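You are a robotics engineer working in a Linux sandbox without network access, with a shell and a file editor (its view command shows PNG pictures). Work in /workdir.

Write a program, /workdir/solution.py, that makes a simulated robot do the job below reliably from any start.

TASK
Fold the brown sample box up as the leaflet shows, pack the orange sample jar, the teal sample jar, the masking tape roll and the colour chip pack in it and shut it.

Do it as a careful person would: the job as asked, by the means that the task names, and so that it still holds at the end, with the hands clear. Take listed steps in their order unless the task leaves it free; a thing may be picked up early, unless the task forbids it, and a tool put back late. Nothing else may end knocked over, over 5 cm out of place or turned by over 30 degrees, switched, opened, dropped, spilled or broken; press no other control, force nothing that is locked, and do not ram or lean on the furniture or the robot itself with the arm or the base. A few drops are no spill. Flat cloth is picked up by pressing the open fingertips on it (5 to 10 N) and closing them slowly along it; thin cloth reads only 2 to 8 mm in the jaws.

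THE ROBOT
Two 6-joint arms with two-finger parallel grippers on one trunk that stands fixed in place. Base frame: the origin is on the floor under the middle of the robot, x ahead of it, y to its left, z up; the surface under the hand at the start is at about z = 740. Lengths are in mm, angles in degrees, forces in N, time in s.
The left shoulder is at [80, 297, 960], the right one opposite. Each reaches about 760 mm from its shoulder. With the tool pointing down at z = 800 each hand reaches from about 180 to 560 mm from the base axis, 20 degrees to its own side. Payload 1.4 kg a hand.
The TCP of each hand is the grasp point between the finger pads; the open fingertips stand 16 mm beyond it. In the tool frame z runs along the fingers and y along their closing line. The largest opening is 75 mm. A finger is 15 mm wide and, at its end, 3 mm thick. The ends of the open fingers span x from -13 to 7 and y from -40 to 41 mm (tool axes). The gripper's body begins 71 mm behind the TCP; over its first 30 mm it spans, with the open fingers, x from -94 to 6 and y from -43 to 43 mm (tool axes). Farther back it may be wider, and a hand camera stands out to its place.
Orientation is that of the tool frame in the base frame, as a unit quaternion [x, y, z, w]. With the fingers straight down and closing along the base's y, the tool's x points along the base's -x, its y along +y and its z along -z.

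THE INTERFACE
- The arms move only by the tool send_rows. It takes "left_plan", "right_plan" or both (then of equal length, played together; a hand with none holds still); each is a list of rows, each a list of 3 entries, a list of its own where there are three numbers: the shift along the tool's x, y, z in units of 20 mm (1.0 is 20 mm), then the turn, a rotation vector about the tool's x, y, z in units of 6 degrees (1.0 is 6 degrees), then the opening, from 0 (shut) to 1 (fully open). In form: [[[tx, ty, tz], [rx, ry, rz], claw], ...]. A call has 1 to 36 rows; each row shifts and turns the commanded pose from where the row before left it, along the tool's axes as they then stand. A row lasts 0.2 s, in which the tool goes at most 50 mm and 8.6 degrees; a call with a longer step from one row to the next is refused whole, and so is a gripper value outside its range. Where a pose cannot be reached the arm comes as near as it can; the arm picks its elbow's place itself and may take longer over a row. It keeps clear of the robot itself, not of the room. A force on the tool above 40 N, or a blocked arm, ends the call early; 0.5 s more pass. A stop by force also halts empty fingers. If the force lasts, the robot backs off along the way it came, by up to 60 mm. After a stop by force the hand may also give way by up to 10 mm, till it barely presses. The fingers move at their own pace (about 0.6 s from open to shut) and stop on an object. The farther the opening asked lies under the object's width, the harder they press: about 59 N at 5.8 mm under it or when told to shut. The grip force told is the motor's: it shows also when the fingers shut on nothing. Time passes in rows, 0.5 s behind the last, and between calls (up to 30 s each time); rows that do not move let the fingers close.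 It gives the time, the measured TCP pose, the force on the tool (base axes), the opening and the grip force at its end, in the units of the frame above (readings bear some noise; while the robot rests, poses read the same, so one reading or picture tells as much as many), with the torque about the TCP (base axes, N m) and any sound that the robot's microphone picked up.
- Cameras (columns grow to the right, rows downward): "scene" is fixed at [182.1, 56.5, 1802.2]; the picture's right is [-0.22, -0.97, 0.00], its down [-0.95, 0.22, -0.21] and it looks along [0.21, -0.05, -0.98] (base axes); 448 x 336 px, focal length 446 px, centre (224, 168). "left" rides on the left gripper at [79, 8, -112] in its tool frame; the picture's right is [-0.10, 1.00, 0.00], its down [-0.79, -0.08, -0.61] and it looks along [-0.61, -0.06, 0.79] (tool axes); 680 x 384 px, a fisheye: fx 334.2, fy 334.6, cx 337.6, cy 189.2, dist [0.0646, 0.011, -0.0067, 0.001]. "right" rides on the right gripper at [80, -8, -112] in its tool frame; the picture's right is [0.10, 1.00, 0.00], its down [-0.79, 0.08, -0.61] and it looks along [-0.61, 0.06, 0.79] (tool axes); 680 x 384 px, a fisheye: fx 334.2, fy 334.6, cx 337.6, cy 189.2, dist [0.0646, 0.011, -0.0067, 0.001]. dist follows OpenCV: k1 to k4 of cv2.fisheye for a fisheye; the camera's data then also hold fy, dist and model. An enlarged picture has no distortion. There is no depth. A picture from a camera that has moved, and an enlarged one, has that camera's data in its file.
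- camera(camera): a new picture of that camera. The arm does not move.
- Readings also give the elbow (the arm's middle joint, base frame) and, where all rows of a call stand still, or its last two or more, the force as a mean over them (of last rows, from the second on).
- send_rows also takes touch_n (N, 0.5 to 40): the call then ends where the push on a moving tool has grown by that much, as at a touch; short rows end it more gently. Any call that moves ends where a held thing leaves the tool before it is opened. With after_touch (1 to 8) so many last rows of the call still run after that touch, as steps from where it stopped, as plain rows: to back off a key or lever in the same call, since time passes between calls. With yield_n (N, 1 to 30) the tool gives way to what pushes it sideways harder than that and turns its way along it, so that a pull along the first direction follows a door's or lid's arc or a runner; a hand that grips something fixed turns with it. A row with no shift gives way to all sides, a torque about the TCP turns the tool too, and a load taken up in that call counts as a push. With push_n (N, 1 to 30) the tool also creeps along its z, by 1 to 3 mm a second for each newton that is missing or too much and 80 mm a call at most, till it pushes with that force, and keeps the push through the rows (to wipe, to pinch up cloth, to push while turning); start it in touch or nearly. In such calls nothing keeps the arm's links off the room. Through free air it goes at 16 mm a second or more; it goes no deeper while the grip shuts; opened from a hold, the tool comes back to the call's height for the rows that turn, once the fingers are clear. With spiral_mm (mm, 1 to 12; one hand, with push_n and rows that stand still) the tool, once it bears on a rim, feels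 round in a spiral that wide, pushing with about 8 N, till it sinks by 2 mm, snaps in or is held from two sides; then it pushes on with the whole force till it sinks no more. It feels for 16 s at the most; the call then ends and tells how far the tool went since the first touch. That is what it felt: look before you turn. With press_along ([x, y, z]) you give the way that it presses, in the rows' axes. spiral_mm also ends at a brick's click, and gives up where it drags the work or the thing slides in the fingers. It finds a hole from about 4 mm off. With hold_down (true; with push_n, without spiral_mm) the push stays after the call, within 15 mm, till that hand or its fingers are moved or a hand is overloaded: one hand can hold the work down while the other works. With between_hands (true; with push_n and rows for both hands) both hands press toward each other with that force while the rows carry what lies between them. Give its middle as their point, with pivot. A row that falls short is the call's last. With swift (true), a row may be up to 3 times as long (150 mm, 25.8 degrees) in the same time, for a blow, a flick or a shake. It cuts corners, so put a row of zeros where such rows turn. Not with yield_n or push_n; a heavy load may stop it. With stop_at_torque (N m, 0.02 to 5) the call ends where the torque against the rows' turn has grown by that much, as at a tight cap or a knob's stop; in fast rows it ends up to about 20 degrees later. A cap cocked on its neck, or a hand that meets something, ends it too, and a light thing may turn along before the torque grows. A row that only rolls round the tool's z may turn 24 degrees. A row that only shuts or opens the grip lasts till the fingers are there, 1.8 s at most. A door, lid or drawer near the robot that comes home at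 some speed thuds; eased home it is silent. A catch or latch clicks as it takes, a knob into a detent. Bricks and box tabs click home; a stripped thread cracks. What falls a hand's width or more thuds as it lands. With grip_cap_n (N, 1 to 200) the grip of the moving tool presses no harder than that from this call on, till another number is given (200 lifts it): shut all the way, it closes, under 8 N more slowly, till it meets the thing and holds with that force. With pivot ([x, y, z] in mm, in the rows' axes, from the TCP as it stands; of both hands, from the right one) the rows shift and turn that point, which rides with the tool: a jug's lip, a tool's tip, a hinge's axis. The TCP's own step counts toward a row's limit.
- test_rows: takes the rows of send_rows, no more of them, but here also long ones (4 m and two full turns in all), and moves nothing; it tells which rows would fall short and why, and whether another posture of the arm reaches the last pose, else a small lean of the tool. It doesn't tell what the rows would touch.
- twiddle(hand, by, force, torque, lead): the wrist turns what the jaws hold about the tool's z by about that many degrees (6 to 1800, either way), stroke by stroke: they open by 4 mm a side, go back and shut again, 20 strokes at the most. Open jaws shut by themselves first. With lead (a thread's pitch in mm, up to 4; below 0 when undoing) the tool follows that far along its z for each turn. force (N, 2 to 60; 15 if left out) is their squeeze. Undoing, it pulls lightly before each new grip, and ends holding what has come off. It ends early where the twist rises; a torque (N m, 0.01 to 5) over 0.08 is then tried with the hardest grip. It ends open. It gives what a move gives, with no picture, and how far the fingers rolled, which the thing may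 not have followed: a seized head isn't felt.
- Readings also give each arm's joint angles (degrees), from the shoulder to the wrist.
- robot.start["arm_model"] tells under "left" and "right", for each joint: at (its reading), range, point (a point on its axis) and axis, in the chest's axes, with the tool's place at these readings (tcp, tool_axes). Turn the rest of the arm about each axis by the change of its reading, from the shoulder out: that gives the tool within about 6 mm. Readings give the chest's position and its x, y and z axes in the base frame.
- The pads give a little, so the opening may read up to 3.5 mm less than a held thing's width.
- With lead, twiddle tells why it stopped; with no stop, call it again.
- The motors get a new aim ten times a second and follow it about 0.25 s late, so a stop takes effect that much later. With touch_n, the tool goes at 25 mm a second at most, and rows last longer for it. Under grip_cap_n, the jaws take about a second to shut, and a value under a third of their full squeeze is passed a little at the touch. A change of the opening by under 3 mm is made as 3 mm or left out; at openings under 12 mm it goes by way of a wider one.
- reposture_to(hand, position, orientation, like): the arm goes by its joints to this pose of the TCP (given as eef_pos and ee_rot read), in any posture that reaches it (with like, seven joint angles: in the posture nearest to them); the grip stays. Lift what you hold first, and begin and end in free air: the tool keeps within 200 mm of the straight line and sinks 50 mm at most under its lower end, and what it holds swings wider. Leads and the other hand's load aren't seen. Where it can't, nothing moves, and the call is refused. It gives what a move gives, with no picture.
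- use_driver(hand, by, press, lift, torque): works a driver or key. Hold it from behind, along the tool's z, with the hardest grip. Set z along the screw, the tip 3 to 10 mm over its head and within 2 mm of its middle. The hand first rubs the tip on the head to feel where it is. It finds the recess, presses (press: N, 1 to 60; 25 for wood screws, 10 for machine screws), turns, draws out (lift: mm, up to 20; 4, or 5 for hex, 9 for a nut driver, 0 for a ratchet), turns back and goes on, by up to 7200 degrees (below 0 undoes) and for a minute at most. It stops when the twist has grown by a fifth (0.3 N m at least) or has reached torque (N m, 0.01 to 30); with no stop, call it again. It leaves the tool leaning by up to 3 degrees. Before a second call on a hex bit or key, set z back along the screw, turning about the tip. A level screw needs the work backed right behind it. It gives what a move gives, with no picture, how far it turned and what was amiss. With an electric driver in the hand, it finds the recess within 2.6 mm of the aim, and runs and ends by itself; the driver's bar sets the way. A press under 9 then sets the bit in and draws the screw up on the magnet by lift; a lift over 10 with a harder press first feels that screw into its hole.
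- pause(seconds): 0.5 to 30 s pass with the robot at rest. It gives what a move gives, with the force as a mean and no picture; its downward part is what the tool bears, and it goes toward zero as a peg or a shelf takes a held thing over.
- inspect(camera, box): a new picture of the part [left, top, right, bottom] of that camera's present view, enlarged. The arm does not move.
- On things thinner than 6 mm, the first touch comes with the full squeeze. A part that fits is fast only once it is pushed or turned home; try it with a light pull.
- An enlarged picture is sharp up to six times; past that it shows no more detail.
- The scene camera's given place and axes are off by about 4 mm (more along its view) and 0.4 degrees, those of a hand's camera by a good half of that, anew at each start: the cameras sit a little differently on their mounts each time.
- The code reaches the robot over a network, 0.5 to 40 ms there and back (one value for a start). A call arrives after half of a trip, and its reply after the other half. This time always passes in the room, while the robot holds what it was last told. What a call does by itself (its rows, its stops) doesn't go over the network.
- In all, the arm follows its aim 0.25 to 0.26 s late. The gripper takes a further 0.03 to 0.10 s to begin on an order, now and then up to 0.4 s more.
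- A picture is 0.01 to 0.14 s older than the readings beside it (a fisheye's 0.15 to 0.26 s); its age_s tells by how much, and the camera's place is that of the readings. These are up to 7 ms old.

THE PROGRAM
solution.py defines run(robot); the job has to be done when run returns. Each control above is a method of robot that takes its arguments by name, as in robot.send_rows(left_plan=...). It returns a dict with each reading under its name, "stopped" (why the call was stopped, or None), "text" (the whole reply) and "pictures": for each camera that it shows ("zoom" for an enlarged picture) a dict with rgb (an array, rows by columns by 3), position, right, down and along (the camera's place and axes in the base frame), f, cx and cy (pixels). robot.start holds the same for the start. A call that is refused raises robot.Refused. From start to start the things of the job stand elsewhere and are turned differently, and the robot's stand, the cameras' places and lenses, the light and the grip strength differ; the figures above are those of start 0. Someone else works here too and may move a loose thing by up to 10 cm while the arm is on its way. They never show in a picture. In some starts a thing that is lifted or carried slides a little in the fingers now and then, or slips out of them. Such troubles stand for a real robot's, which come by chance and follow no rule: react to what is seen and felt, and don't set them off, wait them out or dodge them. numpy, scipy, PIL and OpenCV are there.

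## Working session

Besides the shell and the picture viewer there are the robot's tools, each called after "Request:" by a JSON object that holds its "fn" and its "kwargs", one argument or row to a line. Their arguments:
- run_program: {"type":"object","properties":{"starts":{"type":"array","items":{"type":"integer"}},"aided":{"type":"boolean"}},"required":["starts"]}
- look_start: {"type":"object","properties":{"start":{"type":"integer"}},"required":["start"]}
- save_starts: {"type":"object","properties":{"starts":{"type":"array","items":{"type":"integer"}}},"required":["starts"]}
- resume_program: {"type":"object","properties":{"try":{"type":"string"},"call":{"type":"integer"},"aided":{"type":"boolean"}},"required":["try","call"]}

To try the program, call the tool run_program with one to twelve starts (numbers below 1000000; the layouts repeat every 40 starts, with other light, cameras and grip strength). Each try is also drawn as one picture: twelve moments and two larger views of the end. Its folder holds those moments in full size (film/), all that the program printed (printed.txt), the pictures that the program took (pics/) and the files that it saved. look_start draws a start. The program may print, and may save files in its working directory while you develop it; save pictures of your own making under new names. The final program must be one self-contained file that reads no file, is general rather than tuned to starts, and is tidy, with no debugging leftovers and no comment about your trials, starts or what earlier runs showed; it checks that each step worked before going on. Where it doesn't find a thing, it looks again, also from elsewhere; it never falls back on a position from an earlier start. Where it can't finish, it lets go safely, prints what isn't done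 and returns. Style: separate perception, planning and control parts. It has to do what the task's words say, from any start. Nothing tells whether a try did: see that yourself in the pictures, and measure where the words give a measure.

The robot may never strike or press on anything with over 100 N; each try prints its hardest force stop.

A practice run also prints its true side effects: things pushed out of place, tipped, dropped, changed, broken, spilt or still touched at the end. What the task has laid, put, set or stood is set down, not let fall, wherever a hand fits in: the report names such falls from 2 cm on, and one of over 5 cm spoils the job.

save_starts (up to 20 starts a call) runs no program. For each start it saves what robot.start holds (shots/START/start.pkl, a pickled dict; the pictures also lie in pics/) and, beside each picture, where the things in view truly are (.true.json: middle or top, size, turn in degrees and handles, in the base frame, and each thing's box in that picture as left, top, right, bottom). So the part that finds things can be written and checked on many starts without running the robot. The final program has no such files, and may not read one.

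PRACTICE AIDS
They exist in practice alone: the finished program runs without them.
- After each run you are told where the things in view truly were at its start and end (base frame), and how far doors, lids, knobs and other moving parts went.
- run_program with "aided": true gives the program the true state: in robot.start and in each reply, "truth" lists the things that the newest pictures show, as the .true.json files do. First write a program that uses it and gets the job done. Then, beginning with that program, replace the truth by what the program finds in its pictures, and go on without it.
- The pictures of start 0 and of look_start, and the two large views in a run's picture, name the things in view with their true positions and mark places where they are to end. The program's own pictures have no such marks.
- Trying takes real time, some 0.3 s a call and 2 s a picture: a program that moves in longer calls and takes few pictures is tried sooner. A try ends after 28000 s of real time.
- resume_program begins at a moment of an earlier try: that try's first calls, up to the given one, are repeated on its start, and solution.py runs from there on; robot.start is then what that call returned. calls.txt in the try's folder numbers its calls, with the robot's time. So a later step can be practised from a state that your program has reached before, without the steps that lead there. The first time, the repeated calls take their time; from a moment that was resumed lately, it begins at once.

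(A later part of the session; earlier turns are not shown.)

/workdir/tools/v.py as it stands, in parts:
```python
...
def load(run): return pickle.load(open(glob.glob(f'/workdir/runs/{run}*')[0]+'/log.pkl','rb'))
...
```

```bash
cd /workdir && for f in src/dev.py src/dev2.py exp/over.py exp/turn.py exp/front.py exp/e35.py exp/e36.py exp/e41.py exp/lid.py exp/e42.py exp/e44.py exp/e45.py; do echo "#### $f"; cat $f; done
```

```text
#### src/dev.py

import pickle, glob, sys, copy
np.set_printoptions(precision=1, suppress=True, linewidth=200)
LOG = []; TRUTH = {}; CALLS = [0]
_call = Rig.call
def call(self, control, **a):
    CALLS[0] += 1
    r = _call(self, control, **a)
    for t in r.get('truth', []): TRUTH[t['name'].replace('brown sample box ', '')] = dict(t, call=CALLS[0])
    for line in r['text'].split('\n'):
        if control == 'send_rows' and not line.startswith(('t:', 'left_', 'right_', 'chest', 'left joints', 'right joints', 'stops so far')):
            print('   !!', CALLS[0], line[:200])
    LOG.append(dict(r, n=CALLS[0], control=control, arms={h: copy.deepcopy(a.__dict__) for h, a in self.arms.items()}))
    return r
Rig.call = call
class P(pickle.Pickler):
    def reducer_override(self, o):
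        if type(o).__name__ == 'Step': return (np.array, (o.T,))
        return NotImplemented
def dump():
    P(open('log.pkl', 'wb')).dump(LOG)
def show(tag, arm):
    T, A = arm.at, arm.goal.T
    print(CALLS[0], tag, arm.name[0], 'at', T[:3, 3], 'off', T[:3, 3] - A[:3, 3], 'rot', np.degrees(rotvec(T[:3, :3] @ A[:3, :3].T)), 'F', arm.force, 'w', arm.width, arm.grip)
NAMES = {'right side': 'near', 'left side': 'far', 'front wall': 'front', 'wall top': 'top', 'inner wall': 'inner', 'back wall': 'back', 'lid': 'lid', 'tuck flap': 'flap'}
def myname(n): return NAMES.get(n) or n.replace('right', 'near').replace('left', 'far').replace('lid wing', 'wing').replace('lid ', '')
def true_angles(fresh=False): return {myname(n): t['now'] for n, t in TRUTH.items() if 'now' in t and (not fresh or t['call'] == CALLS[0])}
def true_box():
    b = TRUTH['brown sample box']; return box_pose(*b['centre'][:2], b['yaw'] - 180)
def angles():
    b = TRUTH.get('brown sample box')
    print('   ', {n: a for n, a in true_angles(True).items() if abs(a) > 0.9}, b and (b['centre'], (b['yaw']) % 360 - 180, b['tilt'], 'old' * (b['call'] != CALLS[0])))
def restore_old(robot, run, call):
    L = pickle.load(open(glob.glob(f'/workdir/runs/{run}*')[0] + '/log.pkl', 'rb'))
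    class R: start = L[0]
    g = Rig(R); g.robot = robot; CALLS[0] = call
    for h, a in g.arms.items():
        a.update(L[call]['state']); a.offset = L[call]['offset'][h]; a.aim = L[call]['aim'][h]; a.goal = Step(L[call]['goal'][h]); a.trim = L[call]['trim'][h]; a.jaws = 75 * L[call]['claw'][h]
    return g
def freeze(o):
    if isinstance(o, dict): return {k: freeze(v) for k, v in o.items()}
    if isinstance(o, list): return [freeze(v) for v in o]
    if type(o).__name__ in globals() and hasattr(o, '__dict__') and not isinstance(o, type):
        return ('@', type(o).__name__, id(o), {k: freeze(v) for k, v in o.__dict__.items() if k != 'robot'})
    return o
def thaw(o, robot, seen):
    if isinstance(o, dict): return {k: thaw(v, robot, seen) for k, v in o.items()}
    if isinstance(o, list): return [thaw(v, robot, seen) for v in o]
    if isinstance(o, tuple) and len(o) == 4 and isinstance(o[0], str) and o[0] == '@':
        if o[2] not in seen:
            c = globals()[o[1]]; x = seen[o[2]] = c.__new__(c); x.__dict__.update(thaw(o[3], robot, seen))
            if o[1] == 'Rig': x.robot = robot
        return seen[o[2]]
    return o
def checkpoint(o, tag=''):
    print('CHECKPOINT', CALLS[0], tag)
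    pickle.dump((freeze(o), TRUTH), open(f'ck{CALLS[0]}.pkl', 'wb'))
def restore(robot, run, call):
    o, t = pickle.load(open(glob.glob(f'/workdir/runs/{run}*')[0] + f'/ck{call}.pkl', 'rb'))
    TRUTH.update(t); CALLS[0] = call
    return thaw(o, robot, {})
#### src/dev2.py

def refresh(self):
    self.rig.zoom(self.box.at(0, -110, 30), 300)
    self.box.B = true_box(); self.box.angles.update({n: a for n, a in true_angles().items() if n in PANELS})
def note(self, tag, cut=None, arm=None):
    arm = arm or self.arm; A = arm.at; s = ''
    if cut is not None:
        t = apply(A, [0, cut.inner * arm.width / 2, 16]) - cut.spot(0)
        s = 'a %.1f z %.1f roll %.1f' % (t @ cut.n, t[2], np.degrees(np.arctan2(-A[:3, 2] @ cut.n, -A[2, 2])))
    else: s = 'off %s rot %s' % (A[:3, 3] - arm.goal.T[:3, 3], np.degrees(rotvec(A[:3, :3] @ arm.goal.T[:3, :3].T)))
    self.rig.zoom(self.box.at(0, -110, 30), 300)
    old = LAST.copy(); now = true_angles(); LAST.update(now)
    b = TRUTH['brown sample box']
    print(CALLS[0], tag, s, 'w %.1f g %.0f F' % (arm.width, arm.grip), arm.force.round(), {n: a for n, a in now.items() if abs(a - old.get(n, 0)) > 0.6}, b['centre'], b['yaw'] % 360 - 180, b['tilt'] or '', 'old' * (b['call'] != CALLS[0]))
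LAST = {}
Folder.refresh = refresh; Folder.note = note
def resume(robot, run, call):
    o = restore(robot, run, call)
    if isinstance(o, Rig): o = Folder(o, Box(true_box()))
    o.refresh(); LAST.update(true_angles()); return o
#### exp/over.py

def overfold(self, cut, angle, target=160, roll=30, press=24):
    rig, arm = self.rig, self.arm
    a = min(56, 70 - cut.edge(angle)[0])
    self.hover(cut.stand(a, 3, OPEN, cut.length + 5), OPEN)
    rig.move(arm, [cut.stand(a, 3, OPEN, 3)], stride=15)
    rig.settle(arm, 1.5)
    pin = cut.spot(a)
    rig.move(arm, [Step(cut.stand(a, 3, OPEN), None, -press * Z, pin)], lead=0)
    rig.move(arm, [Step(cut.stand(a, r, OPEN), None, -press * Z + 7 * r / roll * cut.n, pin, cut.k * 4 * r)
                   for r in np.linspace(3, roll, 4)[1:]], turn=4, lead=0.7)
    self.note('rolled', cut)
    radius = a * np.sin(np.radians(roll)) / np.sin(np.radians(135 - roll))
    def touch(angle):
        d = cut.on_panel(angle, radius, -CARD / 2) - pin
        return np.degrees(np.arctan2(d[2], -d @ cut.n)), np.linalg.norm(d)
    last = touch(135)[1] - 3
    widths = np.linspace(OPEN, last, int((OPEN - last) / 3.5) + 1)[1:]
    rig.move(arm, [Step(cut.stand(a, roll, w - 2), w, -press * Z + 9 * cut.n, pin, cut.k * 150) for w in widths])
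    self.note('over', cut)
    for angle in np.linspace(135, target, 3)[1:]:
        r, w = touch(angle)
        rig.move(arm, [Step(cut.stand(a, r, w), w - 3, -(press + 4) * Z + 9 * cut.n, cut.spot(radius + 5), dwell=2)], turn=2)
        self.note('over %.0f %.0f' % (r, w), cut)
    rig.call('pause', seconds=10)
    rig.move(arm, [Step(cut.stand(a, r, w), w, -press * Z, pin) for r, w in ((roll, 40), (roll, 50), (roll - 5, 62), (roll - 10, OPEN))]
             + [Step(cut.stand(a, 5, OPEN), OPEN, -10 * Z, pin), cut.stand(a, 3, OPEN, 5), cut.stand(a, 3, OPEN, 70)])
    self.note('free', cut)
#### exp/turn.py

def bend(self, name, target, depth=30, moment=450):
    rig, arm, box = self.rig, self.arm, self.box
    su = np.sign(PANELS[name][1][0]); start = box.angles[name]
    c, k = box.crease(name, 0)
    turned = lambda T, angle: about(c, k, angle - start) @ T
    T = max((self.grasp_pose(name, (su * (145 - depth), 0), camera) for camera in (1, -1)), key=lambda T: margin(arm.name, [T, turned(T, target)]))
    self.hover(T @ pose([0, 0, -45]), 36)
    rig.move(arm, [T]); rig.settle(arm); rig.jaws(arm, 0)
    rig.move(arm, [Step(turned(T, a), 0, -5 * Z, c, k * moment * min(1, (a - start) / 50)) for a in np.linspace(start, target, 8)[1:]])
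    self.note('over')
    rig.call('pause', seconds=10)
    self.note('held')
    rest = rest_angle(target)
    rig.move(arm, [Step(turned(T, a), 0, -2 * Z, c) for a in np.linspace(target, rest, 6)[1:]])
    rig.jaws(arm, 36)
    rig.move(arm, [eased(arm.name, turned(T, rest) @ pose([0, 0, -45]))])
    self.note('free')

def turn_ear(self, name, target=146, press=7, moment=90):
    rig, arm, box = self.rig, self.arm, self.box
    side = PANELS[name][0]
    su, sv = np.sign(np.mean(PANELS[name][3], 0))
    start, leaning = box.angles[name], min(box.angles[side], 87)
    carried = lambda T, angle, leaning=leaning: box.poses(**{name: angle, side: leaning})[name] @ inv(box.poses()[name]) @ T
    c, k = box.crease(name, 0)
    options = []
    for camera in (1, -1):
        T = self.grasp_pose(name, (su * 124, sv * 120), camera)
        if T[:3, 0] @ (T[:3, 3] - c) > 0:
            T = self.grasp_pose(name, (su * 124, sv * 130), camera)
        angles = np.linspace(start, target, 15)
        fine = np.cumprod([joints(arm.name, carried(T, a))[1] > 3 for a in angles])
        options.append((fine.sum(), angles[fine.sum() - 1], T))
    _, target, T = max(options, key=lambda option: option[0])
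    self.hover(T @ pose([0, 0, -40]), 36)
    rig.move(arm, [T])
    rig.settle(arm)
    rig.jaws(arm, 0)
    middle = box.at(su * 85, sv * 30)
    rig.move(arm, [Step(carried(T, a), 0, -press * Z, middle, k * moment * (a > start)) for a in np.linspace(start, target, 18)], turn=8)
    self.note('turned')
    rig.call('pause', seconds=10)
    rest = rest_angle(target)
    rig.move(arm, [Step(carried(T, a), 0, -press * Z * (a > rest + 5), middle) for a in np.linspace(target, rest, 6)[1:]], turn=8)
    rig.move(arm, [Step(carried(T, rest, 95), 0, -5 * Z, dwell=2)])
    rig.jaws(arm, 36)
    rig.move(arm, [eased(arm.name, carried(T, rest, 92) @ pose([0, 0, -45]))])
    self.note('free')
#### exp/front.py
def raise_front(self, cut):
    rig, arm = self.rig, self.rig.arms['left']
    def under(a, z, inward=0, up=0):
        tip = cut.spot(a, z)
        return Step(cut.outer(tip, -45, 45), 45, inward * cut.n + up * Z, tip)
    def arc(angle, force=4.5):
        t, radius = np.radians(angle), np.interp(angle, (5, 40), (96, 88))
        return under(-radius * np.cos(t), radius * np.sin(t), force * np.sin(t) + np.cos(t), force * np.cos(t))
    self.hover(under(-122, 40).T, 45, arm=arm)
    rig.move(arm, [under(-122, 3)])
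    rig.settle(arm, 1.5)
    self.note('behind', cut, arm=arm)
    rig.move(arm, [under(-97, 3, 1)], stride=10)
    self.note('under', cut, arm=arm)
    for group in ((8, 16, 25), (35, 45, 55), (65, 75, 85, 95, 103)):
        rig.move(arm, [arc(a) for a in group], stride=12)
        self.note('raised', cut, arm=arm)
    rig.call('pause', seconds=8)
    rig.move(arm, [arc(a, 0) for a in (85, 70, 55)] + [under(-95, 85), under(-115, 95)], stride=15)
    self.note('free', cut, arm=arm)

def push_over(self, cut):
    rig, arm = self.rig, self.rig.arms['left']
    def step(a, z, roll, width, inward=0, up=0):
        tip = cut.spot(a, z)
        return Step(cut.hand(tip, roll, width), width, inward * cut.n + up * Z, tip)
    rig.move(arm, [step(-85, 120, -45, 55), step(-75, 70, -45, 55)])
    rig.settle(arm, 1.5)
    self.note('behind', cut, arm=arm)
    for group in ([step(-45, 72, -45, 55, 1), step(-5, 80, -45, 55, 5)], [step(20, 79, -45, 55, 9, -4)], [step(36, 65, -32, 47, 7, -9)],
                  [step(37, 50, -15, 41, 4, -11)], [step(35, 38, -3, 38, 2, -11)], [step(32, 26, 0, 35, 0, -11)], [step(22, 17, 0, 25, 0, -9)],
                  [step(10, 14, 0, 12, 0, -6)]):
        rig.move(arm, group, stride=10, turn=4, grip_cap_n=200)
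        self.note('roll', cut, arm=arm)
    rig.jaws(arm, 0)
    self.note('squeezed', cut, arm=arm)
    checkpoint(self)
    rig.jaws(arm, 25)
    self.note('opened', cut, arm=arm)

#### exp/e35.py
def seat_side(self, name):
    rig, arm, box = self.rig, self.arm, self.box
    side = PANELS[name][0]
    su, sv = np.sign(np.mean(PANELS[name][3], 0))
    c, k = box.crease(name, 0)
    T = max((self.grasp_pose(name, (su * 124, sv * 128), camera) for camera in (1, -1)), key=lambda T: T[:3, 0] @ (c - T[:3, 3]) * -1 + 1000 * (joints('right', T)[1] > 5))
    self.hover(T @ pose([0, 0, -40]), 36)
    rig.move(arm, [T]); rig.settle(arm); rig.jaws(arm, 0)
    U = box.poses(**{side: 95})[name] @ inv(box.poses()[name]) @ T
    rig.move(arm, [Step(U, 0, -5 * Z, dwell=2)])
    self.note('tilted')
    rig.jaws(arm, 36)
    rig.move(arm, [eased(arm.name, U @ pose([0, 0, -45]))])
    self.note('free')

def run(robot):
    f = resume(robot,'044',423); box=f.box
    try:
        for n in ('far back ear','near front ear'): seat_side(f,n); f.refresh()
        f.pin(); f.refresh(); checkpoint(f)
        note=Folder.note; Folder.note=lambda s,t,*a,**k: note(s,t,*a,**k) if t in('free',) else None
        raise_front(f, Section(box,'front',53,0,-1,10)); f.refresh(); checkpoint(f)
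        Folder.note=note
        push_over(f, Section(box,'front',53,0,-1,25)); checkpoint(f)
    except Failure as e: print(e)
    finally: dump()

def push_over(self, cut):
    rig, arm = self.rig, self.rig.arms['left']
    def step(a, z, roll, width, inward=0, up=0):
        tip = cut.spot(a, z)
        return Step(cut.hand(tip, roll, width), width, inward * cut.n + up * Z, tip)
    rig.move(arm, [step(-85, 120, -45, 40), step(-70, 55, -45, 40)])
    rig.settle(arm, 1.5)
    for group in ([step(-43, 55, -45, 40, 1), step(-8, 64, -45, 40, 4), step(4, 68, -45, 40, 9, -5)], [step(14, 64, -36, 34, 9, -12)],
                  [step(19, 56, -20, 27, 5, -18)], [step(24, 48, -8, 27, 2, -17)], [step(26, 40, -3, 27, 2, -15)], [step(25, 30, 0, 27, 0, -12)], [step(18, 22, 0, 20, 0, -8)],
                  [step(10, 20, 0, 12, 0, -6)]):
        rig.move(arm, group, stride=8, turn=4, grip_cap_n=200)
        self.note('roll', cut, arm=arm)
    checkpoint(self)
    rig.jaws(arm, 0)
    self.note('squeezed', cut, arm=arm)
    rig.jaws(arm, 25)
    self.note('opened', cut, arm=arm)
#### exp/e36.py
def run(robot):
    f = resume(robot,'047',517); box=f.box; rig=f.rig; arm=rig.arms['left']
    try:
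        cut=Section(box,'front',53,0,-1,25)
        def step(a, z, roll, width, inward=0, up=0):
            tip = cut.spot(a, z)
            return Step(cut.hand(tip, roll, max(width,9)), width, inward * cut.n + up * Z, tip)
        rig.move(arm,[step(17,26,0,26)]); rig.settle(arm); f.note('up',cut,arm)
        rig.zoom(box.at(0,70,10),70)
        rig.jaws(arm,0,grip_cap_n=16); f.note('sq',cut,arm)
        for F in (10,20,30):
            rig.move(arm,[step(8.5,22,0,0,0,-F)],lead=0); f.note('down',cut,arm)
        rig.jaws(arm,26); f.note('open',cut,arm)
        rig.move(arm,[step(17,30,0,26),step(17,90,0,26)]); f.note('out',cut,arm)
        rig.move(arm,[eased('left',pose([330,120,900],arm.goal.T[:3,:3]))])
        rig.zoom(box.at(0,70,10),70); rig.look('right')
        checkpoint(f)
    except Failure as e: print(e)
    finally: dump()
#### exp/e41.py
def run(robot):
    f = resume(robot,'048',540); box=f.box; rig=f.rig; arm=f.arm; left=rig.arms['left']
    try:
        arm.resync(); rig.move(arm,[pose([0,0,70])@arm.goal.T])
        note=Folder.note; Folder.note=lambda s,t,*a,**k: note(s,t,*a,**k) if t in('over','free','up','rest','held') or t.startswith('over 2') else None
        cut=lambda: Section(box,'far wing',45.1,-238,-1,0)
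        f.lift(cut(),0,40); f.refresh()
        f.stand_up(cut(),box.angles['far wing'],58); f.refresh()
        cut=lambda: Section(box,'near wing',45.1,-238,-1,0)
        f.lift(cut(),0,40); f.refresh()
        f.stand_up(cut(),box.angles['near wing'],45); f.refresh()
        overfold(f,cut(),box.angles['near wing'],153); f.refresh(); checkpoint(f)
        cut=lambda: Section(box,'flap',45.7,-15,1)
        f.lift(cut(),0,40); f.refresh(); checkpoint(f)
        f.stand_up(cut(),box.angles['flap'],10,roll=10); f.refresh(); checkpoint(f)
        H=hold_front(f); rest=raise_lid(f); f.refresh(); checkpoint(f)
        rig.move(arm,[on_lid(f,rest,r=200,off=-30),on_lid(f,rest-10,r=190),on_lid(f,rest-10)],stride=15)
        rig.move(arm,[on_lid(f,a,2) for a in (45,60,75,90,100,110,120)],stride=15)
        rig.call('pause',seconds=10); f.note('held')
        rig.move(arm,[on_lid(f,a) for a in (110,90,70,55)],stride=15); f.note('rest')
        rig.move(left, [Step(H)], lead=0); rig.jaws(left, 36); rig.move(left,[H@pose([0,0,-55])]); f.refresh()
        S=backstop(f); f.refresh(); checkpoint(f)
    except Failure as e: print(e)
    finally: dump()
#### exp/lid.py
def hold_front(self, press=8):
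    rig, arm, box = self.rig, self.rig.arms['left'], self.box
    cut = Section(box, 'front', 53, 0, -1, 25)
    T = cut.hand(cut.spot(3.4, 25), 0, 0)
    self.hover(T @ pose([0, 0, -45]), 40, arm=arm)
    rig.move(arm, [T]); rig.settle(arm, 1.5)
    rig.jaws(arm, 0, grip_cap_n=200)
    rig.move(arm, [Step(T, 0, -press * Z)], lead=0)
    self.note('holding', arm=arm)
    return T

def let_front(self, T):
    rig, arm, box = self.rig, self.rig.arms['left'], self.box
    rig.move(arm, [Step(T)], lead=0)
    rig.jaws(arm, 26)
    up = T @ pose([0, 0, -38])
    out = pose(box.B[:3, :3] @ [0, 70, 10]) @ up
    rig.move(arm, [up, out])
    self.note('let go', arm=arm)

def raise_lid(self, top=84):
    rig, arm, box = self.rig, self.arm, self.box
    T = self.grasp_pose('flap', (-25, -326), 1)
    T = max((self.grasp_pose('flap', (-25, -326), c) for c in (1, -1)), key=lambda T: margin('right', [T]))
    carried = lambda angle: box.poses(back=angle)['flap'] @ inv(box.poses()['flap']) @ T
    print([round(margin('right', [carried(a)])) for a in range(0, 91, 10)])
    self.hover(T @ pose([0, 0, -40]), 36)
    rig.move(arm, [T]); rig.settle(arm); rig.jaws(arm, 0, grip_cap_n=200)
    top = max(a for a in range(30, top + 1, 2) if margin('right', [carried(b) for b in range(0, a + 1, 2)]) > 2)
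    rig.move(arm, [carried(a) for a in np.linspace(0, top, 15)])
    self.note('up')
    rig.call('pause', seconds=10)
    rest = rest_angle(top)
    rig.move(arm, [carried(a) for a in np.linspace(top, rest, 6)])
    rig.jaws(arm, 36)
    rig.move(arm, [eased('right', carried(rest) @ pose([0, 0, -40]))])
    self.note('free')

def on_lid(self, total, force=0, r=135, off=0, down=0):
    box = self.box
    P = box.poses(back=min(total, 90), lid=max(total - 90, 0))['lid']
    tip = apply(P, [0, -139.3 - r, -3.5 - off])
    tilt = np.interp(total, (70, 90, 110, 130, 150, 180), (55, 50, 40, 30, 15, 0))
    pitch = np.interp(total, (110, 180), (20, 5))
    R = box.B[:3, :3] @ rot(X, tilt) @ rot(Y, -pitch) @ DOWN
    return Step(tip_pose(tip, R), 0, force * P[:3, 2] - down * Z, tip)

def backstop(self, press=14):
    rig, arm, box = self.rig, self.rig.arms['left'], self.box
    cut = Section(box, 'front', 53, 0, -1, 20)
    foot = cut.spot(-50, -CARD)
    T = cut.outer(foot, -45, 60)
    self.hover(pose(-25 * cut.n + 40 * Z) @ T, 60, arm=arm)
    rig.move(arm, [pose(3 * Z) @ T], stride=12); rig.settle(arm, 1.5)
    rig.move(arm, [Step(T, 60, -press * Z, foot)], lead=0)
    self.note('stop', arm=arm)
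    return T

def iron(self, total, scale=1.0):
    r = np.interp(total, (90, 110, 130, 150, 170), (40, 55, 85, 120, 140))
    return on_lid(self, total, scale * 380 / max(r, 70), r)

def raise_lid(self, top=80):
    rig, arm, box = self.rig, self.arm, self.box
    carried = lambda T, angle: box.poses(back=angle)['flap'] @ inv(box.poses()['flap']) @ T
    options = [self.grasp_pose('flap', (-10, -326), c) @ about(np.array([0, 0, TIP]), Y, p) for c in (1, -1) for p in (0, -10, -20, 10, 20)]
    T = max(options, key=lambda T: margin('right', [carried(T, a) for a in range(0, top + 1, 10)]))
    print([round(margin('right', [carried(T, a)])) for a in range(0, 91, 10)], T[:3, 2])
    self.hover(T @ pose([0, 0, -40]), 36)
    rig.move(arm, [T]); rig.settle(arm); rig.jaws(arm, 0, grip_cap_n=200)
    top = max(a for a in range(30, top + 1, 2) if margin('right', [carried(T, b) for b in range(0, a + 1, 2)]) > 2)
    rig.move(arm, [carried(T, a) for a in np.linspace(0, top, 15)])
    self.note('up')
    rig.call('pause', seconds=10)
    rest = rest_angle(top)
    rig.move(arm, [carried(T, a) for a in np.linspace(top, rest, 6)])
    rig.jaws(arm, 36)
    rig.move(arm, [eased('right', carried(T, rest) @ pose([0, 0, -40]))])
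    self.note('free')
    return rest

def corner(self, opening, push=1.0, r=62, back=0, hook=0):
    """Open jaws astride the lid's crease: upper tip on the lid, lower tip behind the back wall."""
    box = self.box
    P = box.poses(back=90, lid=90 - opening)['lid']
    upper = apply(P, [0, -139.3 - r, -CARD / 2])
    lower = box.at(0, -88.5, 40)
    d = inv(box.B)[:3, :3] @ (upper - lower)
    tilt = min(np.degrees(np.arctan2(d[2], d[1])), 58)
    R = box.B[:3, :3] @ rot(X, tilt) @ rot(Y, -np.interp(opening, (20, 70), (10, 20))) @ DOWN
    v = box.B[:3, 1]
    T = tip_pose(upper - back * v, R, np.sign(R[:, 1] @ v) * (OPEN / 2 + 1))
    return Step(T, OPEN, push * 380 / r * P[:3, 2] + hook * v, upper)
#### exp/e42.py
def run(robot):
    f = resume(robot,'054',726); box=f.box; rig=f.rig; arm=f.arm; left=rig.arms['left']
    try:
        H=left.goal.T; rest=42
        rig.move(arm,[Step(pose(box.B[:3,:3]@[0,-70,10])@arm.goal.T,0)])
        rig.move(arm,[on_lid(f,rest-8,r=215,off=15),on_lid(f,rest-10,r=180),on_lid(f,rest-10)],stride=15); f.note('under')
        rig.move(arm,[on_lid(f,a,2) for a in (45,60,75,90,100,110,120)],stride=15)
        rig.call('pause',seconds=10); f.note('held')
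        rig.move(arm,[on_lid(f,a) for a in (110,90,70,55)],stride=15); f.note('rest')
        rig.move(left, [Step(H)], lead=0); rig.jaws(left, 36); rig.move(left,[H@pose([0,0,-55])]); f.refresh()
        S=backstop(f); f.refresh(); checkpoint(f)
        rig.move(arm,[corner(f,90,0,back=85)],stride=15); f.note('low')
        for g in ((90,),(75,60),(45,),(30,),(20,)):
            rig.move(arm,[corner(f,a) for a in g],stride=10); f.note('push %d'%g[-1])
        checkpoint(f)
    except Failure as e: print(e)
    finally: dump()
#### exp/e44.py
def run(robot):
    f = resume(robot,'057',778); box=f.box; rig=f.rig; arm=f.arm; left=rig.arms['left']
    try:
        cut = Section(box, 'front', 53, 0, -1, 20); v=box.B[:3,1].copy(); B=box.B.copy()
        def face(vv,z,F=0,down=0):
            tip=box.at(0,vv+3,z)
            return Step(cut.hand(tip,-17,0),0,-F*v-down*Z,tip)
        def where(tag):
            t=apply(inv(B)@left.at,[0,0,16]); r=apply(inv(B)@arm.at,[0,-37.5,16])
            rig.zoom(box.at(0,0,30),200); a=true_angles()
            print(CALLS[0],tag,'L',t[1:],'R',r[1:],'back',a['back'],'lid',a['lid'],'flap',a['flap'],'box v',apply(inv(B),true_box()[:3,3])[1].round(1),TRUTH['brown sample box']['yaw'])
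            return a
        rig.move(arm,[corner(f,22,0.6)],stride=5); rig.settle(arm,2); where('low')
        for vv in (95,88,83,79,76,73,70,67,64):
            rig.move(left,[face(vv,60,np.interp(vv,(75,95),(3,0)))],stride=3); a=where('push %d'%vv)
            al=np.radians(180-a['back']-a['lid']); tv=-86.6+52.7*np.sin(np.radians(a['back']-90))+163.2*np.cos(al)+45.7*np.cos(al-np.radians(a['flap']))
            print('     tip v %.1f'%tv)
            if tv<75: break
        checkpoint(f)
        for a,p in ((16,1),(10,1.3)):
            rig.move(arm,[corner(f,a,p)],stride=5); where('down %d'%a)
        checkpoint(f)
    except Failure as e: print(e)
    finally: dump()
#### exp/e45.py
def run(robot):
    f = resume(robot,'058',803); box=f.box; rig=f.rig; arm=f.arm; left=rig.arms['left']
    try:
        cut = Section(box, 'front', 53, 0, -1, 20); v=box.B[:3,1].copy(); B=box.B.copy()
        def where(tag):
            t=apply(inv(B)@left.at,[0,0,16]); r=apply(inv(B)@arm.at,[0,-37.5,16])
            rig.zoom(box.at(0,0,30),200); a=true_angles()
            print(CALLS[0],tag,'L',t[1:],'R',r[1:],'back',a['back'],'lid',a['lid'],'flap',a['flap'],'box v',apply(inv(B),true_box()[:3,3])[1].round(1),TRUTH['brown sample box']['yaw'])
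            return a
        L=left.goal.T
        rig.move(left,[Step(pose(8*v+8*Z)@L),Step(pose(25*v+50*Z)@L)],stride=5); where('left off')
        for a,p in ((5,1.3),(0,1.5),(0,2.5)):
            rig.move(arm,[corner(f,a,p)],stride=5); where('down %d'%a)
        checkpoint(f)
        R=box.B[:3,:3]@cut.R*0+cut.hand(np.zeros(3),-30,0)[:3,:3]
        tip=lambda z,F=0: Step(tip_pose(box.at(0,62,z),R),0,-F*Z,box.at(0,62,z))
        rig.move(left,[tip(80),tip(60)],stride=10); where('on')
        rig.move(left,[tip(54,12)],lead=0); where('pressed')
        rig.call('pause',seconds=10)
        checkpoint(f)
        rig.move(left,[tip(54,0),tip(110)],stride=10); where('left free')
        rig.move(arm,[corner(f,0,0)],stride=5); rig.move(arm,[pose(30*Z-15*v)@arm.goal.T],stride=5); where('right free')
        rig.call('pause',seconds=20); where('later')
        checkpoint(f)
    except Failure as e: print(e)
    finally: dump()
```

```bash
cd /workdir && cat exp/e3.py exp/flatfit.py tools/v.py tools/t1.py tools/t3.py tools/clear.py tools/feas.py tools/layouts.py tools/cat.py; python3 tools/layouts.py
```

```text
def run(robot):
    g = Rig(robot)
    g.scene = View(robot.start['pictures']['scene'])
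    b=g.truth['brown sample box']; B=box_pose(*b['centre'][:2],b['yaw']-180)
    for h in ('right','left'):
        M=inv(g.read(h))@View(robot.start['pictures'][h]).T
        data=[]
        if h=='right': poses=[pose(apply(B,[u,v,z]),rot(Z,a)@DOWN) for u,v,z,a in ((-20,0,150,0),(0,30,110,50),(-20,-60,120,-40),(0,-20,100,90))]
        else: poses=[pose(apply(B,[u,v,z]),rot(Z,-50)@rot(Y,-t)@rot(Z,a)@DOWN) for u,v,z,a,t in ((-20,100,150,0,5),(0,60,130,50,20),(-20,70,120,-40,15),(0,60,110,90,25))]
        for T in poses:
            g.go(h,[T,T,T]); g.show('cal',h); g.settle(h); g.show('  settled',h); v=g.look(h); Tc,n,e,sd=fit(v,B); print(n,e,sd)
            data.append((joints(h,v.T@inv(M))[0],Tc,sd))
        def res(p):
            o=[]
            for q,Tc,sd in data:
                T=chain(h,q+p[:6])@M@nudge(p[6:]);k=np.array([0,0,280.])
                o+=[(apply(T,k)-apply(Tc,k))/1,np.degrees(rotvec(T[:3,:3].T@Tc[:3,:3]))/(0.2+0.2*sd)]
            return np.r_[np.concatenate(o),p[:6]/2,p[6:9]/1.5,p[9:]/0.25]
        r=least_squares(res,np.zeros(12)); print(h,'offset',np.round(r.x,2).tolist(),r.fun.std())
        g.offset[h]=r.x[:6]; g.goal[h]=g.at(h)
        if h=='right':
            g.go(h,[tip_pose(apply(B,[0,-40,20]),DOWN)],claw=0); g.settle(h)
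            for z in (10,5,0,-5,-10,-15,-20,-30):
                g.go(h,[tip_pose(apply(B,[0,-40,z+1.5]),DOWN)]*3); g.show('z%d'%z,h)
            g.zoom(apply(B,[0,-40,20])); g.angles()
            for d in (5,10,15,20,30):
                g.go(h,[tip_pose(apply(B,[0,-40-d,-20]),DOWN)]*3); g.show('v%d'%d,h)
            g.zoom(apply(B,[0,-40,20])); g.angles()
            g.go(h,[tip_pose(apply(B,[0,-70,30]),DOWN),pose([300,-330,900],DOWN)],claw=0)
            g.go(h,[g.goal[h]],claw=1)
            g.look('scene'); b=g.truth['brown sample box']; B=box_pose(*b['centre'][:2],b['yaw']-180)
    g.go('left',[pose([300,200,900],DOWN)])
    g.dump()

half=[(86.2,198.2),(89.3,141),(93.3,141),(95.2,143.6),(133.4,143.6),(143.3,123.5),(143.3,84),(145,84),(145,-84),(143.3,-84),(143.3,-123.5),(133.4,-143.6),(95.2,-143.6),(88,-146.7),(96.7,-148.3),(105.8,-154.5),(114.8,-164.3),(124,-179.7),(132.2,-197),(132.2,-279.3),(88,-296.3),(88,-303.5),(82.5,-303.5),(70.8,-348.2)]
o=np.array(mirrored(half))
pts=[];nrm=[]
for a,b in zip(o,np.roll(o,-1,0)):
    L=np.linalg.norm(b-a)
    if L<12: continue
    n=int(L/5);t=(b-a)/L
    for s in (np.arange(n)+.5)/n: pts.append(a+(b-a)*s);nrm.append([-t[1],t[0]])
pts=np.c_[np.array(pts),np.full(len(pts),1.5)];nrm=np.c_[np.array(nrm),np.zeros(len(pts))]
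def cardness(rgb):
    l=np.log(cv2.GaussianBlur(rgb.astype('f'),(0,0),0.6)+4)
    a=l[...,0]-l[...,1];b=l[...,1]-l[...,2]
    m=(a>0.12)&(a<0.4)&(b>0.15)&(b<0.45)&(l[...,0]>4.5)
    a0,b0=np.median(a[m]),np.median(b[m])
    return np.exp(-((a-a0)**2+(b-b0)**2)/(2*0.12**2)), l.mean(-1)
def fit(view,B):
    c,lum=cardness(view.rgb);H,W=c.shape
    P=apply(B,pts);N=nrm@B[:3,:3].T
    low=pts.copy();low[:,2]=-1.5;low=apply(B,low)
    facing=((view.T[:3,3]-P)*N).sum(1)>0
    P[facing]=low[facing]
    cb=cv2.GaussianBlur(c,(0,0),3)
    px=view.project(P);n=view.project(P+N)-px;n/=np.linalg.norm(n,axis=1,keepdims=True)
    def S(im,p): return ndimage.map_coordinates(im,[p[...,1],p[...,0]],order=1,cval=np.nan)
    best=(-1,)
    for rx in np.arange(-7,7.1,1):
      for ry in np.arange(-7,7.1,1):
        for rz in (-4,-2,0,2,4):
          T=view.T@pose(R=Rotation.from_rotvec(np.radians([rx,ry,rz])).as_matrix());p=view.project(P,T)
          s=np.nansum(S(cb,p-5*n)-S(cb,p+5*n))
          if s>best[0]:best=(s,T)
    T=best[1]
    for rad in (14,10,6,4,3):
        px=view.project(P,T);t=view.project(P+np.cross(Z,N),T)-px;t/=np.linalg.norm(t,axis=1,keepdims=True);n2=np.c_[-t[:,1],t[:,0]];n=n2*np.sign((n2*n).sum(1))[:,None]
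        s=np.arange(-rad-3,rad+3.1,0.5);q=px[:,None]+s[None,:,None]*n[:,None]
        pr=S(c,q);g=pr[:,:-4]-pr[:,4:];g=np.nan_to_num(g);k=g.argmax(1)
        ok=(g.max(1)>0.35)&(k>0)&(k<g.shape[1]-1);k=np.clip(k,1,g.shape[1]-2);i=np.arange(len(k))
        off=s[k+2]+0.5*0.5*(g[i,k-1]-g[i,k+1])/np.minimum(g[i,k-1]-2*g[i,k]+g[i,k+1],-1e-6)
        tgt=px+off[:,None]*n
        ok&=np.nan_to_num(S(lum,tgt+3*n))>4.2
        def res(x): return ((view.project(P[ok],T@pose(x[:3],Rotation.from_rotvec(x[3:]/300).as_matrix()))-tgt[ok])*n[ok]).sum(1)
        r=least_squares(res,np.zeros(6),loss='cauchy',f_scale=max(0.4,rad/6));x=r.x
        T=T@pose(x[:3],Rotation.from_rotvec(x[3:]/300).as_matrix())
    cov=np.linalg.inv(r.jac.T@r.jac+1e-6*np.eye(6))*0.25
    return T,ok.sum(),np.median(abs(r.fun)),np.sqrt(np.diag(cov)).max()
import pickle,sys,glob,json,time
for _f in ('a_geometry','b_model','c_vision'): exec(open(f'/workdir/fin/{_f}.py').read())
np.set_printoptions(precision=2,suppress=True,linewidth=200)
def load(run): return pickle.load(open(glob.glob(f'/workdir/runs/{run}*')[0]+'/log.pkl','rb'))
def tcp(st,h): return pose(st[h+'_eef_pos'],Rotation.from_quat(st[h+'_ee_rot']).as_matrix())
NAMES = {'right side': 'near', 'left side': 'far', 'front wall': 'front', 'wall top': 'top', 'inner wall': 'inner', 'back wall': 'back', 'lid': 'lid', 'tuck flap': 'flap'}
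def myname(n): n=n.replace('brown sample box ',''); return NAMES.get(n) or n.replace('right', 'near').replace('left', 'far').replace('lid wing', 'wing').replace('lid ', '')
def overlay(view,box,fit=None):
    im=view.rgb[:,:,::-1].copy(); im[view.free<0.5]//=2; im=cv2.resize(im,None,fx=2,fy=2,interpolation=cv2.INTER_CUBIC)
    m=Marks(view,box)
    for p,fl in zip(m.pixel,m.fluted): cv2.circle(im,tuple(((p*2+0.5)*8).astype(int)),10,(255,0,255) if fl else (0,255,0),-1,cv2.LINE_AA,3)
    return im
def grid(ims,cols,out='/workdir/tmp/a.png',sc=1):
    ims=[cv2.resize(i,None,fx=sc,fy=sc,interpolation=cv2.INTER_AREA if sc<1 else cv2.INTER_CUBIC) for i in ims]
    ims=[np.dstack([i]*3) if i.ndim==2 else i for i in ims]
    H=max(i.shape[0] for i in ims);W=max(i.shape[1] for i in ims)
    o=[cv2.copyMakeBorder(i,0,H-i.shape[0],0,W-i.shape[1],0) for i in ims]
    while len(o)%cols:o.append(o[0]*0)
    cv2.imwrite(out,np.vstack([np.hstack(o[i:i+cols]) for i in range(0,len(o),cols)]))
exec(open('/workdir/tools/v.py').read())
class Step: pass
L=load('062'); ims=[]
tr={'near back ear':87.4,'near':85.2,'far back ear':87.1,'far':85.1,'near front ear':82.8,'far front ear':86.5,'inner':19.2}
for r in L:
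    if r['control']!='camera': continue
    v=View(r['pictures']['right']); a=r['arms']['right']; T=v.T@inv(a['mount']); Tt=chain('right',joints('right',T)+a['offset']); v.T=Tt@a['mount']; v.hide_hand(Tt,a['width'])
    t0=time.time(); s=Sight(v); b=Box(box_pose(392+6,-173-7,-4+3),{k:x+4 for k,x in tr.items()})
    b=s.seek_place(b,15,6,5); t1=time.time(); b=s.seek_angle(b,'far front ear',-30,120); t2=time.time(); f=s.refine(b,list(tr)); t3=time.time()
    print(np.array(f.box.place),f.box.B[2,3].round(1),f.share().round(2),np.sqrt(np.diag(f.covariance))[:6],{k:(round(f.box.angles[k]-x,1),f.spread(k).round(1)) for k,x in tr.items()},np.array([t1-t0,t2-t1,t3-t2]))
    ims+=[overlay(v,f.box)]
    if len(ims)==1: ims+=[cv2.resize(np.uint8(np.dstack([s.card*120,s.card*120,s.holes*255])),None,fx=2,fy=2)]
grid(ims,2,sc=0.7)
exec(open('/workdir/tools/v.py').read()); __name__='x'; exec(open('/workdir/tools/layouts.py').read())
for n in range(40):
    st=pickle.load(open(f'/workdir/shots/{n}/start.pkl','rb')); o=layout(n); b=o['brown sample box']; s=o.get('folded teal t-shirt')
    v=View(st['pictures']['scene']); t0=time.time(); B=find_blank(v)[0]
    try: e=find_table_edge([v])
    except Failure: e=None
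    print(n,(np.array(B.place)-[*b['centre'][:2],b['yaw']%360-180]).round(),e,s and round((s['centre'][0]-217-47)/50)*50+47,end=' | ' if n%3<2 else '\n')
print(time.time()-t0)
exec(open('/workdir/tools/dev.py').read()); exec(open('/workdir/src/ctl2.py').read()); exec(open('/workdir/src/skills.py').read())
np.set_printoptions(precision=1,suppress=True,linewidth=200)
def cloud(w, hull=False):
    parts={}
    S=np.arange(0,81,2.)
    xm=np.interp(S,[0,70],[-6,-98]) if hull else np.interp(S,[0,20,40,54,64,70],[-6,-23,-40,-58,-78,-98])
    for sg,n in ((1,'f+'),(-1,'f-')):
        p=[]
        for s,x0 in zip(S,xm):
            t=min(3+0.3*s,24)
            for x in np.linspace(x0,7,int((7-x0)/3)+2):
                for y in np.linspace(0,t,int(t/3)+2): p.append((x,sg*(w/2+y),16-s))
        parts[n]=np.array(p)
    g=lambda *r: np.stack(np.meshgrid(*[np.linspace(a,b,int(abs(b-a)/4)+2) for a,b in r]),-1).reshape(-1,3)
    parts['body']=np.r_[g((-96,6),(-43,43),(-66,-88)),g((-73,-15),(-29,29),(-88,-200))]
    parts['cam']=np.r_[g((72,100),(-20,20),(-107,-138)),g((-15,72),(-8,8),(-120,-128))]
    return parts
_c={}
def pdist(P,outline,pts):
    q=apply(inv(P),pts); o=np.array(outline,float); a,b=o,np.roll(o,-1,0); d=b-a
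    t=np.clip(((q[:,None,:2]-a)*d).sum(-1)/(d*d).sum(-1),0,1); e=np.linalg.norm(q[:,None,:2]-a-t[...,None]*d,axis=-1).min(1)
    r=q[:,None,:2]-a; cr=d[:,0]*r[...,1]-d[:,1]*r[...,0]; inside=(cr>=0).all(1)|(cr<=0).all(1)
    h=np.abs(q[:,2])-1.5
    return np.where(inside,h,np.hypot(e,np.maximum(h,0)))
def clear(box,T,w,skip=(),hull=False,lim=8,**ang):
    key=(round(w),hull)
    if key not in _c: _c[key]=cloud(w,hull)
    out={}
    for n,P in box.poses(**ang).items():
        if n in skip: continue
        for pn,p in _c[key].items():
            d=pdist(P,PANELS[n][3],apply(T,p)).min()
            if d<lim: out[n+'/'+pn]=round(float(d),1)
    return out
def mk(x=360,y=-170,th=0,**a):
    b=Box(box_pose(x,y,th)); b.angles.update({'near':82,'far':82,**{n:80 for n in PANELS if 'ear' in n and n!='near'and 'wing' not in n},**a}); return b
exec(open('/workdir/tools/clear.py').read())
def body(hand,T):
    P=apply(T,[[-15,0,-13],[87,0,-121],[-41,0,-68]])
    d=np.maximum(np.c_[P[:,0]-152,P[:,2]-847],0); c=(np.linalg.norm(d,axis=1)-[53,27,79]).min()
    w=apply(T,[-44,0,-166]); return min(c,np.hypot(w[0]-84,abs(w[1])-300)-61)
def room(hand,Ts): return min(min(joints(hand,T)[1],(body(hand,T)-8)/2) for T in Ts)
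def wall_poses(cut,last=60):
    held=lambda r: cut.hand(cut.on_panel(90+r,cut.length-18),r,0)
    return [cut.stand(7,-2.5,70,15),cut.stand(-2.5,20,50),cut.stand(-2.5,42,50),held(25),held(45),held(last),held(-2)]
def best_wall(box,name,L,alongs,hands=('right',),pitches=(0,),last=60):
    return max((room(h,wall_poses(Section(box,name,L,a,c,p),last)),h[0],a,c,p) for h in hands for a in alongs for c in (1,-1) for p in pitches)
if __name__=='__main__':
  for name,L,al in (('near',53.5,(-20,0,20)),('far',53.5,(-20,0,20)),('near wing',45.1,(-238,)),('far wing',45.1,(-238,))):
    for th in (-30,-15,0,15,30):
        print(name,th)
        for y in (-100,-160,-220,-280):
            print('  ',y,' '.join('%4.0f%s%2d'%(lambda b:(b[0],b[1],b[3]))(best_wall(mk(x,y,th),name,L,al)) for x in (300,330,360,390,420,450,480,520)))
import json,glob,numpy as np
def layout(n):
    o={}
    for f in glob.glob(f'/workdir/shots/{n}/pics/*.true.json'):
        d=json.load(open(f)); d=d if isinstance(d,list) else d.get('things',d)
        for t in d: o[t['name']]=t
    return o
if __name__=='__main__':
    for n in range(40):
        o=layout(n); b=o['brown sample box']; t=o.get('picking tray'); s=o.get('folded teal t-shirt')
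        items=[o[k]['centre'] for k in o if 'jar' in k and 'goal' not in k or k in('masking tape roll','colour chip pack')]
        print(n,'box',b['centre'][:2],round(b['yaw']%360-180),'tray',t and (t['centre'][:2],t['yaw']),'edge',s and round((s['centre'][0]-217-47)/50)*50+47,'min item y',min(i[1] for i in items),len(items))
    print(o.keys()); print(o['picking tray'])
import sys,cv2,numpy as np
# usage: cat.py out cols scale files...
out=sys.argv[1]; cols=int(sys.argv[2]); sc=float(sys.argv[3]); ims=[cv2.imread(f) for f in sys.argv[4:]]
ims=[cv2.resize(i,None,fx=sc,fy=sc,interpolation=cv2.INTER_CUBIC if sc>1 else cv2.INTER_AREA) for i in ims]
H=max(i.shape[0] for i in ims);W=max(i.shape[1] for i in ims)
o=[]
for i,f in zip(ims,sys.argv[4:]):
    c=np.zeros((H,W,3),np.uint8); c[:i.shape[0],:i.shape[1]]=i; cv2.putText(c,f.split('/')[-1][:-4],(4,14),0,0.5,(0,255,255),1); o.append(c)
while len(o)%cols: o.append(o[0]*0)
cv2.imwrite(out,np.vstack([np.hstack(o[i:i+cols]) for i in range(0,len(o),cols)]))
0 box [478.0, -85.0] 25 tray ([482.0, 263.0], -90.0) edge 197 min item y 223.0 4
1 box [389.0, -294.0] 19 tray None edge 197 min item y -14.0 4
2 box [454.0, -108.0] -6 tray ([473.0, 209.0], -94.0) edge 297 min item y 167.0 4
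3 box [326.0, -279.0] -3 tray ([335.0, 110.0], -92.0) edge None min item y 68.0 4
4 box [468.0, -188.0] -4 tray ([419.0, 177.0], -95.0) edge 247 min item y 134.0 4
5 box [521.0, -169.0] -13 tray None edge 347 min item y 156.0 4
6 box [419.0, -106.0] 6 tray ([376.0, 213.0], -76.0) edge None min item y 164.0 4
7 box [455.0, -166.0] 18 tray None edge 297 min item y 165.0 4
8 box [350.0, -208.0] 26 tray ([370.0, 141.0], -79.0) edge 197 min item y 94.0 4
9 box [432.0, -161.0] 20 tray None edge 297 min item y 148.0 4
10 box [484.0, -261.0] 19 tray ([535.0, 49.0], -96.0) edge None min item y 5.0 4
11 box [372.0, -251.0] 3 tray ([402.0, 78.0], -86.0) edge 197 min item y 36.0 4
12 box [488.0, -213.0] 5 tray None edge 347 min item y 117.0 4
13 box [294.0, -129.0] 7 tray ([360.0, 178.0], -86.0) edge None min item y 136.0 4
14 box [449.0, -163.0] 21 tray None edge 247 min item y 114.0 4
15 box [446.0, -169.0] -7 tray None edge 297 min item y 66.0 4
16 box [423.0, -177.0] 13 tray ([430.0, 182.0], -100.0) edge 197 min item y 136.0 4
17 box [404.0, -114.0] 9 tray ([355.0, 193.0], -87.0) edge 147 min item y 152.0 4
18 box [348.0, -145.0] 29 tray ([400.0, 170.0], -87.0) edge None min item y 130.0 4
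19 box [432.0, -148.0] -1 tray None edge 197 min item y 135.0 4
20 box [290.0, -302.0] 21 tray None edge 147 min item y -24.0 4
21 box [396.0, -242.0] -23 tray None edge 197 min item y 55.0 4
22 box [435.0, -171.0] -14 tray None edge 247 min item y 132.0 4
23 box [381.0, -243.0] 16 tray None edge 197 min item y 33.0 4
24 box [518.0, -185.0] -3 tray ([478.0, 132.0], -84.0) edge 297 min item y 89.0 4
25 box [427.0, -257.0] 3 tray ([383.0, 85.0], -85.0) edge 197 min item y 43.0 4
26 box [404.0, -240.0] -8 tray None edge 247 min item y 17.0 4
27 box [437.0, -205.0] 7 tray ([418.0, 120.0], -68.0) edge 247 min item y 67.0 4
28 box [358.0, -108.0] 5 tray ([419.0, 188.0], -103.0) edge 147 min item y 140.0 4
29 box [472.0, -229.0] 15 tray ([496.0, 88.0], -102.0) edge 297 min item y 40.0 4
30 box [528.0, -240.0] -23 tray None edge 297 min item y 18.0 4
31 box [369.0, -204.0] 16 tray ([417.0, 111.0], -88.0) edge None min item y 71.0 4
32 box [399.0, -224.0] 6 tray None edge 197 min item y 40.0 4
33 box [386.0, -114.0] 13 tray None edge 197 min item y 173.0 4
34 box [512.0, -189.0] -7 tray None edge 297 min item y 83.0 4
35 box [460.0, -199.0] 0 tray None edge 247 min item y 51.0 4
36 box [465.0, -118.0] 6 tray None edge 297 min item y 141.0 4
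37 box [344.0, -171.0] 34 tray ([404.0, 142.0], -86.0) edge None min item y 101.0 4
38 box [419.0, -127.0] -9 tray ([425.0, 218.0], -79.0) edge 247 min item y 172.0 4
39 box [379.0, -160.0] 3 tray ([461.0, 186.0], -104.0) edge 247 min item y 137.0 4
dict_keys(['brown sample box', 'orange sample jar', 'brown sample box inside', 'teal sample jar', 'masking tape roll', 'colour chip pack', 'brown sample box right front ear', 'brown sample box right side', 'brown sample box front wall', 'brown sample box wall top', 'brown sample box inner wall', 'picking tray', 'folded teal t-shirt', 'brown sample box right back ear', 'brown sample box back wall'])
{'name': 'picking tray', 'centre': [461.0, 186.0, 747.0], 'size': [170.0, 200.0, 14.0], 'yaw': -104.0, 'tilt': 0, 'foot_top_z': [740.0, 754.0], 'box': [250, 55, 400, 204]}
```

View /workdir/start0/pics/000_scene.png

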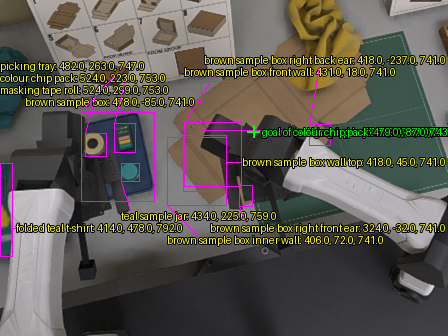

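```bash
cd /workdir && cat tools/tops.py && python3 - <<'E'
import pickle,numpy as np
for n in range(0,40,5):
    st=pickle.load(open(f'shots/{n}/start.pkl','rb'))
    print(n,st['chest position'],st['chest axes'][0],st['pictures']['scene']['position'],st['left_eef_pos'],st['right_eef_pos'])
print(st.keys())
import json,glob
names={}
for n in range(40):
    for f in glob.glob(f'shots/{n}/pics/*.true.json'):
        d=json.load(open(f)); d=d if isinstance(d,list) else d.get('things',d)
        for t in d: names.setdefault(t['name'],{})[n]=t
for k,v in names.items(): print(k,len(v),list(v.values())[0].get('size'))
E
python3 tools/tops.py 0 1 5 10 20 26; ls -la tmp
```

```text
exec(open('/workdir/tools/dev.py').read())
import json
ims=[]
S=0.36
xx,yy=np.meshgrid(np.arange(900,100,-1/S),np.arange(450,-850,-1/S),indexing='ij')
P=np.stack([xx,yy,0*xx+741],-1)
for s in map(int,sys.argv[1:]):
    st=pickle.load(open(f'/workdir/shots/{s}/start.pkl','rb'))
    im=np.zeros(xx.shape+(3,),np.uint8)
    for c in ('left','right','scene'):
        v=View(st['pictures'][c]);p=v.project(P).astype('f');H,W=v.rgb.shape[:2]
        m=(p[...,0]>0)&(p[...,0]<W-1)&(p[...,1]>0)&(p[...,1]<H-1)&(apply(inv(v.T),P)[...,2]>50)
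        im[m]=cv2.remap(v.rgb,p[...,0],p[...,1],cv2.INTER_LINEAR)[m]
    im=im[:,:,::-1].copy()
    for x in (200,400,600,800):
        for y in (200,0,-200,-400,-600,-800): cv2.drawMarker(im,(int((450-y)*S),int((900-x)*S)),(0,0,255),0,5)
    cv2.putText(im,str(s),(5,15),0,0.5,(0,255,255));ims.append(im)
grid(ims,4)
0 [-0.0, -0.1, 960.0] [1.0, -0.0004, 0.0] [ 182.1   56.5 1802.2] [302.8, 252.2, 1005.3] [267.2, -38.8, 1006.1]
5 [-0.0, 0.0, 960.0] [1.0, 0.0, 0.0] [ 170.2   68.4 1891.4] [252.4, 478.2, 1003.0] [258.1, -90.7, 1005.5]
10 [-0.3, -0.1, 960.0] [1.0, -0.0004, 0.0] [ 301.1   36.7 1818.6] [261.9, 77.6, 1006.9] [320.3, -230.3, 1005.3]
15 [0.0, -0.2, 960.2] [1.0, 0.0, 0.0] [ 250.5  -17.  1919.1] [265.7, 458.4, 1002.7] [255.6, -90.2, 1005.7]
20 [0.1, 0.1, 960.1] [1.0, -0.0004, 0.0] [  38.6  251.2 2229.9] [296.1, 411.9, 1003.4] [277.4, -185.0, 1004.8]
25 [-0.1, 0.0, 959.9] [1.0, -0.0004, 0.0] [ -81.3 -373.6 2194.1] [274.1, 445.4, 1022.2] [303.6, -132.7, 1005.0]
30 [-0.1, -0.0, 960.1] [1.0, -0.0004, 0.0] [ 236.   511.4 1752.9] [277.9, 438.2, 1004.1] [324.4, -223.9, 1005.5]
35 [-0.1, -0.0, 960.0] [1.0, -0.0004, 0.0] [  88.4 -356.6 2204. ] [273.4, 447.4, 1001.2] [302.3, -141.9, 1005.9]
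dict_keys(['stopped', 'text', 't', 'left_eef_pos', 'left_ee_rot', 'left_ft_force', 'left_torque', 'left_width', 'left_finger_force', 'left_joint angles', 'left_elbow', 'right_eef_pos', 'right_ee_rot', 'right_ft_force', 'right_torque', 'right_width', 'right_finger_force', 'right_joint angles', 'right_elbow', 'chest position', 'chest axes', 'pictures', 'arm_model'])
brown sample box 40 [183.0, 173.0, 3.0]
orange sample jar 40 [39.0, 39.0, 30.0]
brown sample box inside 40 [156.0, 136.0]
teal sample jar 40 [39.0, 39.0, 30.0]
masking tape roll 40 [53.0, 53.0, 19.0]
colour chip pack 40 [36.0, 64.0, 18.0]
brown sample box right front ear 40 None
brown sample box right side 40 None
brown sample box wall top 39 None
brown sample box front wall 40 None
brown sample box inner wall 37 None
picking tray 21 [170.0, 200.0, 14.0]
folded teal t-shirt 33 [189.0, 229.0, 21.0]
brown sample box right back ear 36 None
brown sample box left front ear 18 None
brown sample box left side 13 None
brown sample box back wall 27 None
brown sample box right lid wing 6 None
brown sample box lid 1 None
total 9660
drwxr-xr-x  2 agent agent    4096 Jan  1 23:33 .
drwxr-xr-x 12 agent agent    4096 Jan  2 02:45 ..
-rw-r--r--  1 agent agent 1145743 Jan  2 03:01 a.png
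-rw-r--r--  1 agent agent 1921863 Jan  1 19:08 b.png
-rw-r--r--  1 agent agent     290 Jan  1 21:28 c.py
-rw-r--r--  1 agent agent     672 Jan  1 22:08 c1.py
-rw-r--r--  1 agent agent     555 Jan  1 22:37 c2.py
-rw-r--r--  1 agent agent  177650 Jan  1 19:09 cal_006_start15.pkl
-rw-r--r--  1 agent agent  178065 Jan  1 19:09 cal_006_start2.pkl
-rw-r--r--  1 agent agent 1473105 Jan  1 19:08 ortho.png
-rw-r--r--  1 agent agent     726 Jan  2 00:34 q.py
-rw-r--r--  1 agent agent     498 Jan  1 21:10 r.py
-rw-r--r--  1 agent agent     884 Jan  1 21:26 s.py
-rw-r--r--  1 agent agent 4950985 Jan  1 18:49 sheet.png
```

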